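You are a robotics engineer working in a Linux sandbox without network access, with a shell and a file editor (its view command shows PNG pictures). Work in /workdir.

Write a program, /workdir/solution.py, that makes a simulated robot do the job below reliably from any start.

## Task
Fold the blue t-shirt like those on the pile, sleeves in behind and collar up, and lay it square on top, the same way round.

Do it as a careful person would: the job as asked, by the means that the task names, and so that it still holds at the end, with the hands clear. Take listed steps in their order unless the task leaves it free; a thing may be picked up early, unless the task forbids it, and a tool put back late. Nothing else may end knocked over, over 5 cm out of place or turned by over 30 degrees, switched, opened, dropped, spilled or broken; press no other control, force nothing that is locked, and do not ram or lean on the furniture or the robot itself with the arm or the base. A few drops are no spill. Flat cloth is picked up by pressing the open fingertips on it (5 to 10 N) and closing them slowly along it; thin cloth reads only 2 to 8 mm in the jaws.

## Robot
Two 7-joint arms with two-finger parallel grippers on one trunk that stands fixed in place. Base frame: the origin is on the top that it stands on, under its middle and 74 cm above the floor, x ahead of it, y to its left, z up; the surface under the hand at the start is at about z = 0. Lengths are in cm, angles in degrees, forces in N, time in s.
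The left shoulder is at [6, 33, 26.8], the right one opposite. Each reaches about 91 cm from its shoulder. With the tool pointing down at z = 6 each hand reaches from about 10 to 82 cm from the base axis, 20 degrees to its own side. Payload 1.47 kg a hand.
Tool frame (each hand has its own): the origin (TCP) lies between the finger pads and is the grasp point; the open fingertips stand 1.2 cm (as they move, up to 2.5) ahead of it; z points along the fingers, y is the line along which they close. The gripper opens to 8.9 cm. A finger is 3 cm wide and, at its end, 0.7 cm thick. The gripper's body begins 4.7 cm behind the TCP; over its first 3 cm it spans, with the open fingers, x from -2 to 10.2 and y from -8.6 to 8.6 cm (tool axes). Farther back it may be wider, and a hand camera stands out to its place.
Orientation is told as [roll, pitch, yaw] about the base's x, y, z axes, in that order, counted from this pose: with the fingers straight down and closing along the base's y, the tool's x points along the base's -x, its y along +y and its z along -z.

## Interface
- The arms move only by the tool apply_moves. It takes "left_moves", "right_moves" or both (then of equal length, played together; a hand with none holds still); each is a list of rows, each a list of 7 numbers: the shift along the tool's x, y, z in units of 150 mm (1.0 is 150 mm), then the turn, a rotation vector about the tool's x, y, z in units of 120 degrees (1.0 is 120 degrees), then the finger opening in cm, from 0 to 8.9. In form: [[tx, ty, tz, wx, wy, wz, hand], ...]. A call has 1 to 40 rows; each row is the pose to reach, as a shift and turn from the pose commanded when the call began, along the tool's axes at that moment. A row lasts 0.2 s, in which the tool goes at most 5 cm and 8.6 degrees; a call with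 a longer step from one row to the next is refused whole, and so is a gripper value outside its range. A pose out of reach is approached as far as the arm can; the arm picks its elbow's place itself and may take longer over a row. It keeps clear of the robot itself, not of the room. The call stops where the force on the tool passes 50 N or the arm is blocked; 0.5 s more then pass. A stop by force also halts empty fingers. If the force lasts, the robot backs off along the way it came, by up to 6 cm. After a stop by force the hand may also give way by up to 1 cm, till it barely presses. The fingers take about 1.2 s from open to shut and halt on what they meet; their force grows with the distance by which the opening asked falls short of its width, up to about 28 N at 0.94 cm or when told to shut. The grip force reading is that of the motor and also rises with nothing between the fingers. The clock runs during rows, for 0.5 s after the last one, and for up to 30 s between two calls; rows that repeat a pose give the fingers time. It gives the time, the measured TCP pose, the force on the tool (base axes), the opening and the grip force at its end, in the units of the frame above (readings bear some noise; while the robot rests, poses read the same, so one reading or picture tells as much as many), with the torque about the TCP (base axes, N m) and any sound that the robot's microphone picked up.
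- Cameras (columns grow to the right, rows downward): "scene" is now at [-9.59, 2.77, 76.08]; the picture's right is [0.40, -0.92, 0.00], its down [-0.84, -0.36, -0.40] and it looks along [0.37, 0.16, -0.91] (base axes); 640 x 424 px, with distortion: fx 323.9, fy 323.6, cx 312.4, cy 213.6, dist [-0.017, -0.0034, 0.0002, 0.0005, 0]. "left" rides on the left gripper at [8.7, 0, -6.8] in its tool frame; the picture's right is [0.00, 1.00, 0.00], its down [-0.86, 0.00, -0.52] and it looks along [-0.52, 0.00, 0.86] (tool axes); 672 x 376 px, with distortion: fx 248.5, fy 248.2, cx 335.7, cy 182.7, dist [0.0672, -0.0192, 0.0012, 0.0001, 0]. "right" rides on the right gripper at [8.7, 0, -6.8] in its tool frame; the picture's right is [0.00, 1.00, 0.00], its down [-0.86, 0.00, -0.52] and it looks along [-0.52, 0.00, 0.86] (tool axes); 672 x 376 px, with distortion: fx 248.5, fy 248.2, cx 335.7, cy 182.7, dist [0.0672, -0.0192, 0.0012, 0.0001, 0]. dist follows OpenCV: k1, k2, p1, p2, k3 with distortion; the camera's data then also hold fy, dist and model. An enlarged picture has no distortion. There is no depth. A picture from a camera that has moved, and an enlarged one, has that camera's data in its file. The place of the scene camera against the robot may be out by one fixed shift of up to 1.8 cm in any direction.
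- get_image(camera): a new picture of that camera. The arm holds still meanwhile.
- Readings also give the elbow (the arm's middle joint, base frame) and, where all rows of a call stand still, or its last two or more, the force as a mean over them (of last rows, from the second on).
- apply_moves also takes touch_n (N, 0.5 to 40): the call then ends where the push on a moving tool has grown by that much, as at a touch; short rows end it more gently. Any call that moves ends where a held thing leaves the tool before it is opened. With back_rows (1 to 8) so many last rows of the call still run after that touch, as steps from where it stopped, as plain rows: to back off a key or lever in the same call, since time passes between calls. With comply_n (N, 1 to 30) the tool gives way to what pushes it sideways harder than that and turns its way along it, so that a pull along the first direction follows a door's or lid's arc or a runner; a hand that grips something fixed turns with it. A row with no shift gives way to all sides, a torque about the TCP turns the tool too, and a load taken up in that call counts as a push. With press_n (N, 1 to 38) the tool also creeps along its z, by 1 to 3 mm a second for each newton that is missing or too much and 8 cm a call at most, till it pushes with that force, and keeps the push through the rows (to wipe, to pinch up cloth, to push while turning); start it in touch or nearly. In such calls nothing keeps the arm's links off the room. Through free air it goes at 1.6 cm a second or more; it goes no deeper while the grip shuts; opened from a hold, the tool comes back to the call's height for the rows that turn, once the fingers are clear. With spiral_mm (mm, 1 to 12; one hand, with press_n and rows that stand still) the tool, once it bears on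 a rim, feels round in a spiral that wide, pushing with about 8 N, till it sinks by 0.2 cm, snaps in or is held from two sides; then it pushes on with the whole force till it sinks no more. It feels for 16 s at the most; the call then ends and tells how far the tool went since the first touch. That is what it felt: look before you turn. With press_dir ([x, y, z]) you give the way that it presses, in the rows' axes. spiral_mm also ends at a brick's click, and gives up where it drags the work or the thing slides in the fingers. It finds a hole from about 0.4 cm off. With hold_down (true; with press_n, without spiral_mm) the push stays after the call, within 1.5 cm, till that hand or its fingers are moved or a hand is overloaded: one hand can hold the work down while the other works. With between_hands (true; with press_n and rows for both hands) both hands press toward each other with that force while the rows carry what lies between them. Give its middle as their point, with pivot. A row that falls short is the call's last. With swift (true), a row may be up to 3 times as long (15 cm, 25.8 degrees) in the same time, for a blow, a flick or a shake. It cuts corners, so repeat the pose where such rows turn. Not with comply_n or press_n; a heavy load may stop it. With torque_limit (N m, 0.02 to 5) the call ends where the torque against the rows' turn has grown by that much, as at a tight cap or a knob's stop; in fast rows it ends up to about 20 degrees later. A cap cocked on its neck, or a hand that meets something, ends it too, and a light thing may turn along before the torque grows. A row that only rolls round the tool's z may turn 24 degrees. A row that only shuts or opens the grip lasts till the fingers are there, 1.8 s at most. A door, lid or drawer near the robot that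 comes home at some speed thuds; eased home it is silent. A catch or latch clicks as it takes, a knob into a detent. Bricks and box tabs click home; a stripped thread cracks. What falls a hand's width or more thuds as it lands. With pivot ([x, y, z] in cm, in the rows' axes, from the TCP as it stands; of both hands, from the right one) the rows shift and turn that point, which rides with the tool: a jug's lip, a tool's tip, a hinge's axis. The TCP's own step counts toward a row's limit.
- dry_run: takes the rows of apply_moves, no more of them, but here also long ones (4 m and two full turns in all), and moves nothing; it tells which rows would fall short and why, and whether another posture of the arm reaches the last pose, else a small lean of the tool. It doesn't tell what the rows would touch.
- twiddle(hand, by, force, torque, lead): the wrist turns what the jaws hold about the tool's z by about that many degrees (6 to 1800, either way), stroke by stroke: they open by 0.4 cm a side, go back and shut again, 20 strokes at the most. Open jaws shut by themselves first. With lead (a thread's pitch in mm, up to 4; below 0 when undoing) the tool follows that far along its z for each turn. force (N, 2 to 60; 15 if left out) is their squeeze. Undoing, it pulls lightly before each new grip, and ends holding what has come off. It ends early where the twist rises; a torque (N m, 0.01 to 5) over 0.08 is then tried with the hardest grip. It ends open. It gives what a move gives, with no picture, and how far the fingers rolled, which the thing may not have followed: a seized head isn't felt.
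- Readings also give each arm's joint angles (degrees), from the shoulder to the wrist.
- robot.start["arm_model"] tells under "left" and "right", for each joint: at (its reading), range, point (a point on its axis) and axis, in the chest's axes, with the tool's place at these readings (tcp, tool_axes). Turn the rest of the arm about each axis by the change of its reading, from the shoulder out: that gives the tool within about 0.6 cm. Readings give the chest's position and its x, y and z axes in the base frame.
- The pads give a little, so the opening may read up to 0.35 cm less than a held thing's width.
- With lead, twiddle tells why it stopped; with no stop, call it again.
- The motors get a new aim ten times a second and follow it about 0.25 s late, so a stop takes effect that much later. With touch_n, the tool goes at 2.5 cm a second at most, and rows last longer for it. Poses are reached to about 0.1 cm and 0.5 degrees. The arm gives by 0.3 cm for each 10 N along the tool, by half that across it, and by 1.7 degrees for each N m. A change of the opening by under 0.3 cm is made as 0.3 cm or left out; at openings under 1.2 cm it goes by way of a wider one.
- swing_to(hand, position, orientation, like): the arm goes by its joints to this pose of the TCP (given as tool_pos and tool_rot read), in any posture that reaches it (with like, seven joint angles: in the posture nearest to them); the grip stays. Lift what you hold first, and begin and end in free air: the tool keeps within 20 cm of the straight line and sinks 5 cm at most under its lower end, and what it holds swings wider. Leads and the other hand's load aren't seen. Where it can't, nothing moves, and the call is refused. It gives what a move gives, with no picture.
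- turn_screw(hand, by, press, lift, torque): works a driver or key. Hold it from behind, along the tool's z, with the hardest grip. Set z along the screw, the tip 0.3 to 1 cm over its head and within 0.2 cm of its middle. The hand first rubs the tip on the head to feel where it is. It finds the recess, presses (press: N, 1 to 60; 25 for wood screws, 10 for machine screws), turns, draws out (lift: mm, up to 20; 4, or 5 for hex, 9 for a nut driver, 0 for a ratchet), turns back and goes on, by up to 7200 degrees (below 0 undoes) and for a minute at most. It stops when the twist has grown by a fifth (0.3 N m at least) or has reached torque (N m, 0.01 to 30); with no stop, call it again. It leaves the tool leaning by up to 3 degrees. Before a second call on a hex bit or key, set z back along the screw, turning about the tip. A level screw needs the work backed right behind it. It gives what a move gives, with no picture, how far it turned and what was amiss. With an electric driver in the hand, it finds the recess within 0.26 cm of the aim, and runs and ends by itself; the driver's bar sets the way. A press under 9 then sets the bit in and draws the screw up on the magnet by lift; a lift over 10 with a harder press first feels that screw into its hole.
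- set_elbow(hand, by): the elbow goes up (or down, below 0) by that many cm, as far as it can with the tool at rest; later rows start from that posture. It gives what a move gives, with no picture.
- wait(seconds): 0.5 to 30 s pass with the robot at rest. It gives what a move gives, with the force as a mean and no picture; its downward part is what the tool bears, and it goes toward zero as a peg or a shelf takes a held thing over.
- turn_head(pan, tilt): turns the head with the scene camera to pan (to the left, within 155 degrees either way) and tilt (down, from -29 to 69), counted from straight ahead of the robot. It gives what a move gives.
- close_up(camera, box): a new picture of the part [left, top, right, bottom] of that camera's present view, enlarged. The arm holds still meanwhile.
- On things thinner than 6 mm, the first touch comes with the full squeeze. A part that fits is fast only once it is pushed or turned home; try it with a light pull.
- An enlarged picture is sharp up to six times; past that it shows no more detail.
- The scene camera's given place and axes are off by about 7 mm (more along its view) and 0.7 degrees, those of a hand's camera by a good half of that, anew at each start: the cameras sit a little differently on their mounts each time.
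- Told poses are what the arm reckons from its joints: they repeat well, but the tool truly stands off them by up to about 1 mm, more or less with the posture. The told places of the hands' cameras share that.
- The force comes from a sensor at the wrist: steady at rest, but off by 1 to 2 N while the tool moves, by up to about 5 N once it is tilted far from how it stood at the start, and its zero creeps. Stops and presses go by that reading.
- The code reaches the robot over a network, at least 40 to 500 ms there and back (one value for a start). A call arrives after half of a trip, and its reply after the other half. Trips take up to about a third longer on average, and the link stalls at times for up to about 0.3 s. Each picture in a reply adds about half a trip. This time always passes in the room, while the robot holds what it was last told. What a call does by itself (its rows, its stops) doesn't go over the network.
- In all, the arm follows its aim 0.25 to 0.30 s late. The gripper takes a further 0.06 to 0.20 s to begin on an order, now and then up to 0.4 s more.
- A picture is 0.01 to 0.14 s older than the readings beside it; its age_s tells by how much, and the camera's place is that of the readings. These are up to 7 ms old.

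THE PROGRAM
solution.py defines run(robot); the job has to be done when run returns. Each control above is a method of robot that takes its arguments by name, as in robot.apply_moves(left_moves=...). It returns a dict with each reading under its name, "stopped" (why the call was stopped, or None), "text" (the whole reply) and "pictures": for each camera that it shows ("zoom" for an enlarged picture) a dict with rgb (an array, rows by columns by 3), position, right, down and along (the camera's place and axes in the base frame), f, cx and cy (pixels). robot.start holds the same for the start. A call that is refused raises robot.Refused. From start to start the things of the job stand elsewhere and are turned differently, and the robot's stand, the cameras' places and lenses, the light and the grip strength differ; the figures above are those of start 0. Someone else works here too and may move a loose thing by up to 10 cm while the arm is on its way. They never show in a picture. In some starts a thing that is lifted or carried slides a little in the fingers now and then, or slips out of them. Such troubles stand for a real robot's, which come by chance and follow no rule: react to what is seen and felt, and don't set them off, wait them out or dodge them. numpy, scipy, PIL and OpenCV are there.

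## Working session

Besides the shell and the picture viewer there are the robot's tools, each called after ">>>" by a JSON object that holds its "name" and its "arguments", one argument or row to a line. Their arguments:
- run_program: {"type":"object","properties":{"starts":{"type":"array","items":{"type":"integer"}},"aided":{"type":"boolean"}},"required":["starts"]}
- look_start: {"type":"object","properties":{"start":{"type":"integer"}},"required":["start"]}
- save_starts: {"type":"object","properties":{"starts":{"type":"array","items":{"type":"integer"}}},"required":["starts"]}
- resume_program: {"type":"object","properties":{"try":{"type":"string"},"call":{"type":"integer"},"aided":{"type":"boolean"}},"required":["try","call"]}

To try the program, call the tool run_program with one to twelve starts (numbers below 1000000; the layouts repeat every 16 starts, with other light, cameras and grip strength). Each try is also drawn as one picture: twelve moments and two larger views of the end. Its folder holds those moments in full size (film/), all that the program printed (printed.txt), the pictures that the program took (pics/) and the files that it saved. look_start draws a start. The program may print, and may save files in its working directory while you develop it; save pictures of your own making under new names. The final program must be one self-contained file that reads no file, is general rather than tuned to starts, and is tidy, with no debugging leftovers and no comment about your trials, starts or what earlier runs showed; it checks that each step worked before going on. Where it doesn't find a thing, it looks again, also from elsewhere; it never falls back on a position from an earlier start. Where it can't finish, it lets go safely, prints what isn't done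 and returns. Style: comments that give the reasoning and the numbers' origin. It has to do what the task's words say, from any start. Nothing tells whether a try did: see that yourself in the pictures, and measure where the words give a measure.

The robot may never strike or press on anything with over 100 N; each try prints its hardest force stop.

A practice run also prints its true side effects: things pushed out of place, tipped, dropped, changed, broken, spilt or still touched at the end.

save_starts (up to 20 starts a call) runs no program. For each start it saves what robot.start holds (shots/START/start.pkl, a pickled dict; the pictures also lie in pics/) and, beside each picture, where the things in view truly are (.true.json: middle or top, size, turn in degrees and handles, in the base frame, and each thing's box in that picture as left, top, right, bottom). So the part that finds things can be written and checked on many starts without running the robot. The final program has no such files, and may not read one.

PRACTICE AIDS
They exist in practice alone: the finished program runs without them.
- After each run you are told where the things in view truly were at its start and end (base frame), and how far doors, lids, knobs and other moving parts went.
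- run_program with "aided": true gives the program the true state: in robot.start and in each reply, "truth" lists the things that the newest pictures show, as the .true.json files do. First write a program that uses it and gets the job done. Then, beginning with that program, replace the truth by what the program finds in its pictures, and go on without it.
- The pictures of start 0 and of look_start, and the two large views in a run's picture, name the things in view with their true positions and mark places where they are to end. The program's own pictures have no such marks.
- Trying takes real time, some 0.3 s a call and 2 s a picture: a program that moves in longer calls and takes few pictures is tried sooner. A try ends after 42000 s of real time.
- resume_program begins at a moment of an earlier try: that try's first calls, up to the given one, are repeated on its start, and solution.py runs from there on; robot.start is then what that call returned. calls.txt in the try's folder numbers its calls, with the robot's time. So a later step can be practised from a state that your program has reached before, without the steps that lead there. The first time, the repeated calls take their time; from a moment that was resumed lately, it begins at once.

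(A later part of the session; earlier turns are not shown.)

>>> {"name": "run_program", "arguments": {
  "starts": [1,2,3,7,8,9,10,13,0,6,11,14],
  "aided": true
}}

```text
start 1: the program crashed; ended at 52 s after 22 calls; force stops 0; side effects: staff pile was pushed out of place; picture: runs/014_start1/film.png
truly, at the start (base frame, cm): blue t-shirt middle [27.6, -5.7, 0.8], its own corners (two of the hem, then the upper outer ends) [[46.4, -23.9, 1.6], [39.9, 11.5, 1.6], [10.1, 18.8, 0.3], [20.5, -20.8, 0.9]], the middle of its top edge [10.0, -12.7, 0.6], 55% lying open
truly, at the end (base frame, cm): blue t-shirt middle [27.6, -5.7, 0.8], its own corners (two of the hem, then the upper outer ends) [[46.4, -23.9, 1.6], [39.9, 11.5, 1.6], [10.1, 18.8, 0.3], [20.5, -20.8, 0.9]], the middle of its top edge [10.0, -12.7, 0.6], 55% lying open; folded blue t-shirt middle [23.3, 55.6, 0.9], turned 81.0 degrees; folded blue t-shirt middle [19.6, 57.8, 2.9], turned 82.0 degrees
Traceback (most recent call last):
  File "solution.py", line 494, in run
    job.push_pile(hand, p, side, by)
    ~~~~~~~~~~~~~^^^^^^^^^^^^^^^^^^^
  File "solution.py", line 313, in push_pile
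    self.go({hand: pose(hand, *at(by - 5, 2.8))}, {hand: pose(hand, *at(by - 7, 16))})
    ~~~~~~~^^^^^^^^^^^^^^^^^^^^^^^^^^^^^^^^^^^^^^^^^^^^^^^^^^^^^^^^^^^^^^^^^^^^^^^^^^^
  File "solution.py", line 252, in go
    raise Trouble('a move ended early: ' + why + ' '.join(l for l in self.arms.state['text'].split('\n') if 'out of reach' in l))
<run_path>.Trouble: a move ended early: stopped in row 4 (left hand): the held thing left the tool; the commanded pose is now the measured one

start 2: the program crashed; ended at 38 s after 15 calls; force stops 0; side effects: staff pile was pushed out of place; picture: runs/014_start2/film.png
truly, at the start (base frame, cm): blue t-shirt middle [31.8, 4.5, 0.8], its own corners (two of the hem, then the upper outer ends) [[49.5, -14.8, 1.6], [45.1, 21.0, 1.6], [15.7, 30.0, 0.3], [23.8, -10.1, 0.9]], the middle of its top edge [13.8, -1.4, 0.6], 55% lying open; folded blue t-shirt middle [23.0, 59.2, 2.9], turned 85.0 degrees
truly, at the end (base frame, cm): blue t-shirt middle [31.8, 4.5, 0.8], its own corners (two of the hem, then the upper outer ends) [[49.5, -14.8, 1.6], [45.0, 21.2, 1.7], [15.7, 30.0, 0.3], [23.8, -10.1, 0.9]], the middle of its top edge [13.8, -1.4, 0.6], 55% lying open; folded blue t-shirt middle [32.7, 56.9, 0.9], turned 86.0 degrees; folded blue t-shirt middle [34.7, 59.0, 2.9], turned 88.0 degrees
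Traceback (most recent call last):
  File "solution.py", line 494, in run
    job.push_pile(hand, p, side, by)
    ~~~~~~~~~~~~~^^^^^^^^^^^^^^^^^^^
  File "solution.py", line 313, in push_pile
    self.go({hand: pose(hand, *at(by - 5, 2.8))}, {hand: pose(hand, *at(by - 7, 16))})
    ~~~~~~~^^^^^^^^^^^^^^^^^^^^^^^^^^^^^^^^^^^^^^^^^^^^^^^^^^^^^^^^^^^^^^^^^^^^^^^^^^^
  File "solution.py", line 252, in go
    raise Trouble('a move ended early: ' + why + ' '.join(l for l in self.arms.state['text'].split('\n') if 'out of reach' in l))
<run_path>.Trouble: a move ended early: stopped in row 3 (right hand): the held thing left the tool; the commanded pose is now the measured one

start 3: the program ran to its end; ended at 52 s after 18 calls; force stops 0; side effects: none; picture: runs/014_start3/film.png
truly, at the start (base frame, cm): blue t-shirt middle [30.1, -3.5, 0.8], its own corners (two of the hem, then the upper outer ends) [[51.4, -18.8, 1.6], [39.8, 15.4, 1.6], [9.2, 18.2, 0.3], [25.3, -19.4, 0.9]], the middle of its top edge [13.7, -13.0, 0.6], 55% lying open
truly, at the end (base frame, cm): blue t-shirt middle [30.1, -3.5, 0.8], its own corners (two of the hem, then the upper outer ends) [[51.4, -18.8, 1.6], [39.8, 15.4, 1.6], [9.2, 18.2, 0.3], [25.3, -19.4, 0.9]], the middle of its top edge [13.7, -13.0, 0.6], 55% lying open; folded blue t-shirt middle [36.5, 56.4, 2.9], turned 84.0 degrees; folded blue t-shirt middle [34.3, 54.8, 0.9], turned 83.0 degrees

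start 7: the program ran to its end; ended at 61 s after 24 calls; force stops 0; side effects: none; picture: runs/014_start7/film.png
truly, at the start (base frame, cm): blue t-shirt middle [32.0, 0.4, 0.8], its own corners (two of the hem, then the upper outer ends) [[50.0, -18.6, 1.6], [45.0, 17.1, 1.6], [15.6, 25.6, 0.3], [24.3, -14.4, 0.9]], the middle of its top edge [14.2, -5.9, 0.6], 55% lying open; folded blue t-shirt middle [29.6, 58.9, 2.9], turned 74.0 degrees; folded blue t-shirt middle [28.1, 58.2, 0.9], turned 72.0 degrees
truly, at the end (base frame, cm): blue t-shirt middle [32.0, 0.4, 0.8], its own corners (two of the hem, then the upper outer ends) [[50.0, -18.6, 1.6], [45.0, 17.1, 1.6], [15.6, 25.6, 0.3], [24.3, -14.4, 0.9]], the middle of its top edge [14.2, -5.9, 0.6], 55% lying open; folded blue t-shirt middle [29.2, 58.7, 2.9], turned 75.0 degrees; folded blue t-shirt middle [30.7, 55.8, 0.9], turned 73.0 degrees

start 8: the program crashed; ended at 17 s after 7 calls; force stops 1, the hardest at 50 N; side effects: staff pile is still touched; picture: runs/014_start8/film.png
truly, at the start (base frame, cm): blue t-shirt middle [31.7, -3.1, 0.8], its own corners (two of the hem, then the upper outer ends) [[46.4, -24.8, 1.6], [47.3, 11.2, 1.6], [19.6, 24.4, 0.3], [21.7, -16.4, 0.9]], the middle of its top edge [13.1, -6.4, 0.6], 55% lying open; folded blue t-shirt middle [22.3, 58.4, 2.9], turned 108.0 degrees
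truly, at the end (base frame, cm): blue t-shirt middle [31.7, -3.1, 0.8], its own corners (two of the hem, then the upper outer ends) [[46.4, -24.8, 1.6], [47.3, 11.2, 1.6], [19.6, 24.4, 0.3], [21.7, -16.4, 0.9]], the middle of its top edge [13.1, -6.4, 0.6], 55% lying open; folded blue t-shirt middle [22.9, 58.3, 2.8], turned 108.0 degrees; folded blue t-shirt middle [21.8, 57.5, 0.9], turned 105.0 degrees
Traceback (most recent call last):
  File "solution.py", line 482, in run
    job.drag_pile(home, goal, [12, 18, 25][n % 3])
    ~~~~~~~~~~~~~^^^^^^^^^^^^^^^^^^^^^^^^^^^^^^^^^
  File "solution.py", line 294, in drag_pile
    self.go({'left': pose('left', (*(spot + (end - spot) * [0.9, 0.4]), z), 270 + (pile[2] + goal[2]) / 2, (0, 0))},
    ~~~~~~~^^^^^^^^^^^^^^^^^^^^^^^^^^^^^^^^^^^^^^^^^^^^^^^^^^^^^^^^^^^^^^^^^^^^^^^^^^^^^^^^^^^^^^^^^^^^^^^^^^^^^^^^^
  File "solution.py", line 252, in go
    raise Trouble('a move ended early: ' + why + ' '.join(l for l in self.arms.state['text'].split('\n') if 'out of reach' in l))
<run_path>.Trouble: a move ended early: stopped in row 3 (left hand): the force on the tool passed its limit at 50 N (the readings are from after the stop); the commanded pose is now the measured one

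start 9: the program ran to its end; ended at 46 s after 18 calls; force stops 0; side effects: none; picture: runs/014_start9/film.png
truly, at the start (base frame, cm): blue t-shirt middle [28.1, -3.6, 0.8], its own corners (two of the hem, then the upper outer ends) [[47.2, -21.6, 1.6], [40.2, 13.8, 1.6], [10.4, 20.7, 0.3], [21.2, -18.7, 0.9]], the middle of its top edge [10.6, -10.8, 0.6], 55% lying open
truly, at the end (base frame, cm): blue t-shirt middle [28.1, -3.6, 0.8], its own corners (two of the hem, then the upper outer ends) [[47.2, -21.6, 1.6], [40.2, 13.8, 1.6], [10.4, 20.7, 0.3], [21.2, -18.7, 0.9]], the middle of its top edge [10.6, -10.8, 0.6], 55% lying open; folded blue t-shirt middle [34.7, 57.2, 2.9], turned 94.0 degrees; folded blue t-shirt middle [33.1, 54.2, 0.9], turned 93.0 degrees

start 10: the program ran to its end; ended at 67 s after 24 calls; force stops 0; side effects: none; picture: runs/014_start10/film.png
truly, at the start (base frame, cm): blue t-shirt middle [27.5, -4.9, 0.8], its own corners (two of the hem, then the upper outer ends) [[47.8, -21.4, 1.6], [38.3, 13.4, 1.6], [7.9, 18.0, 0.3], [21.7, -20.5, 0.9]], the middle of its top edge [10.6, -13.4, 0.6], 55% lying open
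truly, at the end (base frame, cm): blue t-shirt middle [27.5, -4.9, 0.8], its own corners (two of the hem, then the upper outer ends) [[47.8, -21.4, 1.6], [38.3, 13.4, 1.6], [7.9, 18.0, 0.3], [21.7, -20.5, 0.9]], the middle of its top edge [10.6, -13.4, 0.6], 55% lying open; folded blue t-shirt middle [27.1, 57.4, 2.9], turned 90.0 degrees; folded blue t-shirt middle [28.8, 55.0, 0.9], turned 88.0 degrees

start 13: the program ran to its end; ended at 49 s after 18 calls; force stops 0; side effects: none; picture: runs/014_start13/film.png
truly, at the start (base frame, cm): blue t-shirt middle [29.2, -1.8, 0.8], its own corners (two of the hem, then the upper outer ends) [[45.9, -22.0, 1.6], [43.3, 14.0, 1.6], [14.4, 24.5, 0.3], [20.5, -16.0, 0.9]], the middle of its top edge [10.9, -6.9, 0.6], 55% lying open
truly, at the end (base frame, cm): blue t-shirt middle [29.2, -1.8, 0.8], its own corners (two of the hem, then the upper outer ends) [[45.9, -22.0, 1.6], [43.3, 14.0, 1.6], [14.4, 24.5, 0.3], [20.5, -16.0, 0.9]], the middle of its top edge [10.9, -6.9, 0.6], 55% lying open; folded blue t-shirt middle [34.5, 53.7, 2.9], turned 97.0 degrees; folded blue t-shirt middle [33.2, 50.3, 0.9], turned 95.0 degrees

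start 0: the program ran to its end; ended at 12 s after 6 calls; force stops 0; side effects: none; picture: runs/014_start0/film.png
truly, at the start (base frame, cm): blue t-shirt middle [29.4, 14.8, 0.8], its own corners (two of the hem, then the upper outer ends) [[41.3, -8.5, 1.6], [46.5, 27.2, 1.6], [20.6, 43.6, 0.3], [17.8, 2.8, 0.9]], the middle of its top edge [10.5, 13.8, 0.6], 55% lying open
truly, at the end (base frame, cm): blue t-shirt middle [29.4, 14.8, 0.8], its own corners (two of the hem, then the upper outer ends) [[41.3, -8.5, 1.6], [46.5, 27.2, 1.6], [20.6, 43.6, 0.3], [17.8, 2.8, 0.9]], the middle of its top edge [10.5, 13.8, 0.6], 55% lying open; folded blue t-shirt middle [26.3, 74.7, 2.9], turned 74.0 degrees; folded blue t-shirt middle [24.9, 74.0, 0.9], turned 71.0 degrees

start 6: the program ran to its end; ended at 15 s after 4 calls; force stops 0; side effects: none; picture: runs/014_start6/film.png
truly, at the start (base frame, cm): blue t-shirt middle [35.1, 8.6, 0.8], its own corners (two of the hem, then the upper outer ends) [[53.8, -9.8, 1.6], [47.5, 25.7, 1.6], [17.8, 33.2, 0.3], [27.9, -6.5, 0.9]], the middle of its top edge [17.5, 1.7, 0.6], 55% lying open
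truly, at the end (base frame, cm): blue t-shirt middle [35.1, 8.6, 0.8], its own corners (two of the hem, then the upper outer ends) [[53.8, -9.8, 1.6], [47.5, 25.7, 1.6], [17.8, 33.2, 0.3], [27.9, -6.5, 0.9]], the middle of its top edge [17.5, 1.7, 0.6], 55% lying open; folded blue t-shirt middle [38.4, 62.0, 2.9], turned 94.0 degrees; folded blue t-shirt middle [36.9, 61.2, 0.9], turned 91.0 degrees

start 11: the program ran to its end; ended at 12 s after 6 calls; force stops 0; side effects: none; picture: runs/014_start11/film.png
truly, at the start (base frame, cm): blue t-shirt middle [33.7, 19.1, 0.8], its own corners (two of the hem, then the upper outer ends) [[49.0, -2.1, 1.6], [48.8, 33.9, 1.6], [20.8, 46.3, 0.3], [24.1, 5.5, 0.9]], the middle of its top edge [15.2, 15.3, 0.6], 55% lying open
truly, at the end (base frame, cm): blue t-shirt middle [33.7, 19.1, 0.8], its own corners (two of the hem, then the upper outer ends) [[49.0, -2.1, 1.6], [48.8, 33.9, 1.6], [20.8, 46.3, 0.3], [24.1, 5.5, 0.9]], the middle of its top edge [15.2, 15.3, 0.6], 55% lying open; folded blue t-shirt middle [27.4, 75.0, 2.9], turned 75.0 degrees; folded blue t-shirt middle [25.9, 74.4, 0.9], turned 72.0 degrees

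start 14: the program ran to its end; ended at 12 s after 6 calls; force stops 0; side effects: none; picture: runs/014_start14/film.png
truly, at the start (base frame, cm): blue t-shirt middle [31.8, 17.0, 0.8], its own corners (two of the hem, then the upper outer ends) [[48.0, -3.5, 1.6], [46.3, 32.5, 1.6], [17.7, 43.7, 0.3], [22.8, 3.0, 0.9]], the middle of its top edge [13.4, 12.4, 0.6], 55% lying open
truly, at the end (base frame, cm): blue t-shirt middle [31.8, 17.0, 0.8], its own corners (two of the hem, then the upper outer ends) [[48.0, -3.5, 1.6], [46.3, 32.5, 1.6], [17.7, 43.7, 0.3], [22.8, 3.0, 0.9]], the middle of its top edge [13.4, 12.4, 0.6], 55% lying open; folded blue t-shirt middle [27.2, 70.3, 2.9], turned 112.0 degrees; folded blue t-shirt middle [26.2, 70.0, 0.9], turned 109.0 degrees
```

```bash
cd /workdir && for s in 1 2 3 7 8 9 10 13; do echo "== $s"; grep -E "^(home|goal|push )" runs/014_start$s/log.txt | cut -c1-230; grep -E "^(pressed|dragged|pushed)" runs/014_start$s/log.txt | cut -c1-130; done
```

```text
== 1
home [19.  57.4 -7.1] 35.4 28.2 [([18.9, 57.6], 82.0)]
goal [35.  48.  -7.1] got [34.4 48.7 -8.3] 35.6 28.1 [([34.5, 48.8], 81.0), ([32.9, 48.7], 78.0)]
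push right 90 want [35.3 55.1 -8.3] got [35.2 54.8 -9.1] 35.5 29.4 [([35.4, 55.7], 81.0), ([33.3, 54.0], 79.0)]
pressed t=19/27 [31, 56, 5] F[-4.3, -6.2, 18.2] w8.92 ex8 | [42, -27, 36] F[0.3, -0.4, -0.1] w8.88 ex0 [[46.4, -23.9, 1.6], [39.9,
dragged t=21/35 [47, 47, 5] F[-2.0, 9.6, 16.8] w9.00 ex18 | [42, -27, 36] F[0.4, -0.3, 0.0] w8.88 ex0 [[46.4, -23.9, 1.6], [39.9, 
pushed t=36/57 [36, 72, 40] F[0.1, 0.3, 0.3] w8.88 ex13 | [33, 40, 3] F[0.0, -4.4, 5.7] w9.00 ex22 [[46.4, -23.9, 1.6], [39.9, 11.
pushed t=51/80 [38, 54, 3] F[5.8, -0.3, 8.8] w9.04 ex18 | [42, -5, 32] F[0.3, -0.2, 0.0] w8.88 ex8 [[46.4, -23.9, 1.6], [39.9, 11.
== 2
home [23.7 58.9 -5. ] 34.7 27.6 [([23.0, 59.2], 85.0), ([21.3, 59.6], 83.0)]
goal [35. 48.  0.] got [34.6 42.9 -1.1] 34.9 38.1 [([34.1, 48.5], 89.0), ([32.4, 48.4], 86.0)]
pressed t=20/27 [32, 58, 5] F[-5.5, -7.3, 22.8] w8.92 ex10 | [42, -27, 36] F[-0.7, 0.2, -0.2] w8.88 ex0 [[49.5, -14.8, 1.6], [45.1
dragged t=22/34 [44, 49, 5] F[-3.7, 10.8, 25.0] w9.00 ex16 | [42, -27, 36] F[-0.7, 0.2, -0.1] w8.88 ex0 [[49.5, -14.8, 1.6], [45.1
pushed t=37/80 [36, 72, 40] F[0.4, -0.1, 0.0] w8.88 ex13 | [35, 43, 4] F[-1.3, -6.2, 8.8] w9.04 ex22 [[49.5, -14.8, 1.6], [45.0, 2
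== 3
home [36.8 56.  -4.9] 35.3 27.9 [([37.1, 55.6], 85.0), ([35.5, 55.9], 83.0)]
goal [35.  48.  -4.9] got [35.4 48.6 -4.4] 35.2 27.9 [([35.6, 48.1], 85.0), ([34.0, 48.5], 83.0)]
push right 90 want [36.  56.1 -4.4] got [36.2 56.1 -5.9] 35.1 29.3 [([36.5, 56.4], 84.0), ([34.3, 54.8], 83.0)]
pressed t=22/35 [38, 56, 5] F[-1.3, -1.9, 9.1] w8.93 ex13 | [42, -27, 36] F[-0.4, -0.1, -0.2] w8.89 ex0 [[51.4, -18.8, 1.6], [39.8
dragged t=24/40 [36, 48, 5] F[1.1, 5.6, 10.9] w8.97 ex8 | [42, -27, 36] F[-0.7, 0.0, -0.1] w8.89 ex0 [[51.4, -18.8, 1.6], [39.8, 1
pushed t=43/74 [36, 72, 40] F[-0.2, 0.1, 0.2] w8.89 ex12 | [35, 41, 3] F[-0.7, -5.0, 7.3] w9.01 ex23 [[51.4, -18.8, 1.6], [39.8, 1
== 7
home [ 30.   58.7 -15.1] 35.3 28.0 [([29.6, 58.9], 74.0), ([28.1, 58.2], 72.0)]
goal [ 35.   48.  -15.1] got [ 34.7  48.3 -15.5] 35.3 28.0 [([34.3, 48.5], 74.0), ([32.8, 47.8], 71.0)]
push right 90 want [ 37.   56.7 -15.5] got [ 37.1  56.3 -16.7] 35.4 29.4 [([36.9, 57.1], 73.0), ([34.7, 54.7], 72.0)]
push left 180 want [ 29.9  58.4 -16.7] got [ 30.6  57.7 -15.2] 37.7 28.9 [([29.2, 58.7], 75.0), ([30.7, 55.8], 73.0)]
pressed t=21/29 [32, 58, 5] F[-4.9, -4.6, 19.8] w8.93 ex11 | [42, -27, 36] F[-0.3, -0.1, 0.1] w8.87 ex0 [[50.0, -18.6, 1.6], [45.0
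dragged t=23/34 [37, 48, 5] F[-0.7, 10.7, 17.5] w8.96 ex10 | [42, -27, 36] F[-0.2, 0.0, 0.2] w8.87 ex0 [[50.0, -18.6, 1.6], [45.0,
pushed t=39/68 [36, 72, 40] F[0.1, 0.1, -0.2] w8.87 ex12 | [33, 42, 3] F[-1.3, -5.4, 8.1] w9.04 ex20 [[50.0, -18.6, 1.6], [45.0, 1
pushed t=55/89 [48, 53, 3] F[4.1, -0.5, 5.1] w8.93 ex23 | [42, -5, 32] F[-0.4, -0.3, 0.1] w8.87 ex8 [[50.0, -18.6, 1.6], [45.0, 17
== 8
home [22.7 58.7 17.8] 35.1 27.8 [([22.3, 58.4], 108.0)]
pressed t=16/27 [32, 62, 5] F[-4.3, -6.1, 22.2] w8.92 ex12 | [42, -27, 36] F[-0.2, -0.3, -0.1] w8.88 ex0 [[46.4, -24.8, 1.6], [47.
== 9
home [35.6 56.8  4.9] 35.5 28.2 [([35.2, 56.5], 95.0), ([33.7, 55.5], 92.0)]
goal [35.  48.   4.9] got [35.6 49.1  5. ] 35.3 28.1 [([35.1, 48.7], 95.0), ([33.6, 47.8], 92.0)]
push right 90 want [34.9 56.8  5. ] got [35.2 56.7  4.1] 35.5 29.6 [([34.7, 57.2], 94.0), ([33.1, 54.2], 93.0)]
pressed t=20/32 [36, 57, 5] F[-1.9, -2.1, 8.4] w8.91 ex13 | [42, -27, 36] F[0.2, -0.1, 0.3] w8.88 ex0 [[47.2, -21.6, 1.6], [40.2, 
dragged t=22/36 [36, 48, 5] F[-0.4, 6.4, 11.4] w8.98 ex8 | [42, -27, 36] F[0.2, -0.2, 0.1] w8.88 ex0 [[47.2, -21.6, 1.6], [40.2, 1
pushed t=38/61 [36, 72, 40] F[0.2, -0.2, 0.3] w8.88 ex12 | [36, 41, 3] F[1.0, -5.7, 8.0] w8.98 ex24 [[47.2, -21.6, 1.6], [40.2, 13
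== 10
home [27.8 57.1  2.5] 35.2 27.8 [([27.6, 56.9], 92.0), ([25.9, 56.2], 89.0)]
goal [35. 48.  0.] got [34.5 48.1  0. ] 35.2 27.5 [([34.4, 47.9], 90.0), ([32.7, 47.6], 87.0)]
push right 90 want [34.5 57.1  0. ] got [34.8 56.9 -1.3] 35.2 29.5 [([34.7, 57.6], 88.0), ([32.6, 55.2], 87.0)]
push left 180 want [27.8 57.1 -1.3] got [28.3 56.8 -0.6] 37.6 29.1 [([27.1, 57.4], 90.0), ([28.8, 55.0], 88.0)]
pressed t=22/31 [32, 57, 5] F[-4.7, -5.8, 18.7] w8.93 ex10 | [42, -27, 36] F[0.0, -0.1, -0.2] w8.88 ex0 [[47.8, -21.4, 1.6], [38.3
dragged t=24/36 [40, 49, 5] F[-1.6, 9.7, 16.3] w8.96 ex12 | [42, -27, 36] F[0.0, -0.1, -0.1] w8.88 ex0 [[47.8, -21.4, 1.6], [38.3,
pushed t=43/64 [36, 72, 40] F[0.0, -0.4, -0.1] w8.88 ex12 | [35, 42, 3] F[0.3, -6.3, 8.5] w8.99 ex23 [[47.8, -21.4, 1.6], [38.3, 1
pushed t=60/86 [47, 57, 3] F[4.3, -0.5, 6.0] w8.93 ex24 | [42, -5, 32] F[0.2, 0.0, 0.1] w8.88 ex8 [[47.8, -21.4, 1.6], [38.3, 13.4
== 13
home [37.4 53.6  7.4] 35.0 27.8 [([36.8, 53.2], 97.0), ([35.4, 51.9], 95.0)]
goal [35.  48.   7.4] got [35.7 48.4  7.4] 35.2 27.8 [([35.1, 48.0], 97.0), ([33.7, 46.7], 94.0)]
push right 90 want [35.1 53.4  7.4] got [35.3 53.3  6.7] 35.2 29.4 [([34.5, 53.7], 97.0), ([33.2, 50.3], 95.0)]
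pressed t=21/30 [38, 54, 5] F[-4.6, -3.1, 16.4] w8.92 ex13 | [42, -27, 36] F[0.0, -0.1, 0.0] w8.88 ex0 [[45.9, -22.0, 1.6], [43.3,
dragged t=23/35 [36, 49, 5] F[0.2, 7.6, 17.1] w8.99 ex9 | [42, -27, 36] F[-0.1, 0.1, 0.2] w8.88 ex0 [[45.9, -22.0, 1.6], [43.3, 14
pushed t=40/58 [36, 72, 40] F[0.0, 0.0, -0.5] w8.88 ex12 | [37, 38, 3] F[1.0, -5.0, 7.0] w8.97 ex25 [[45.9, -22.0, 1.6], [43.3, 14
```

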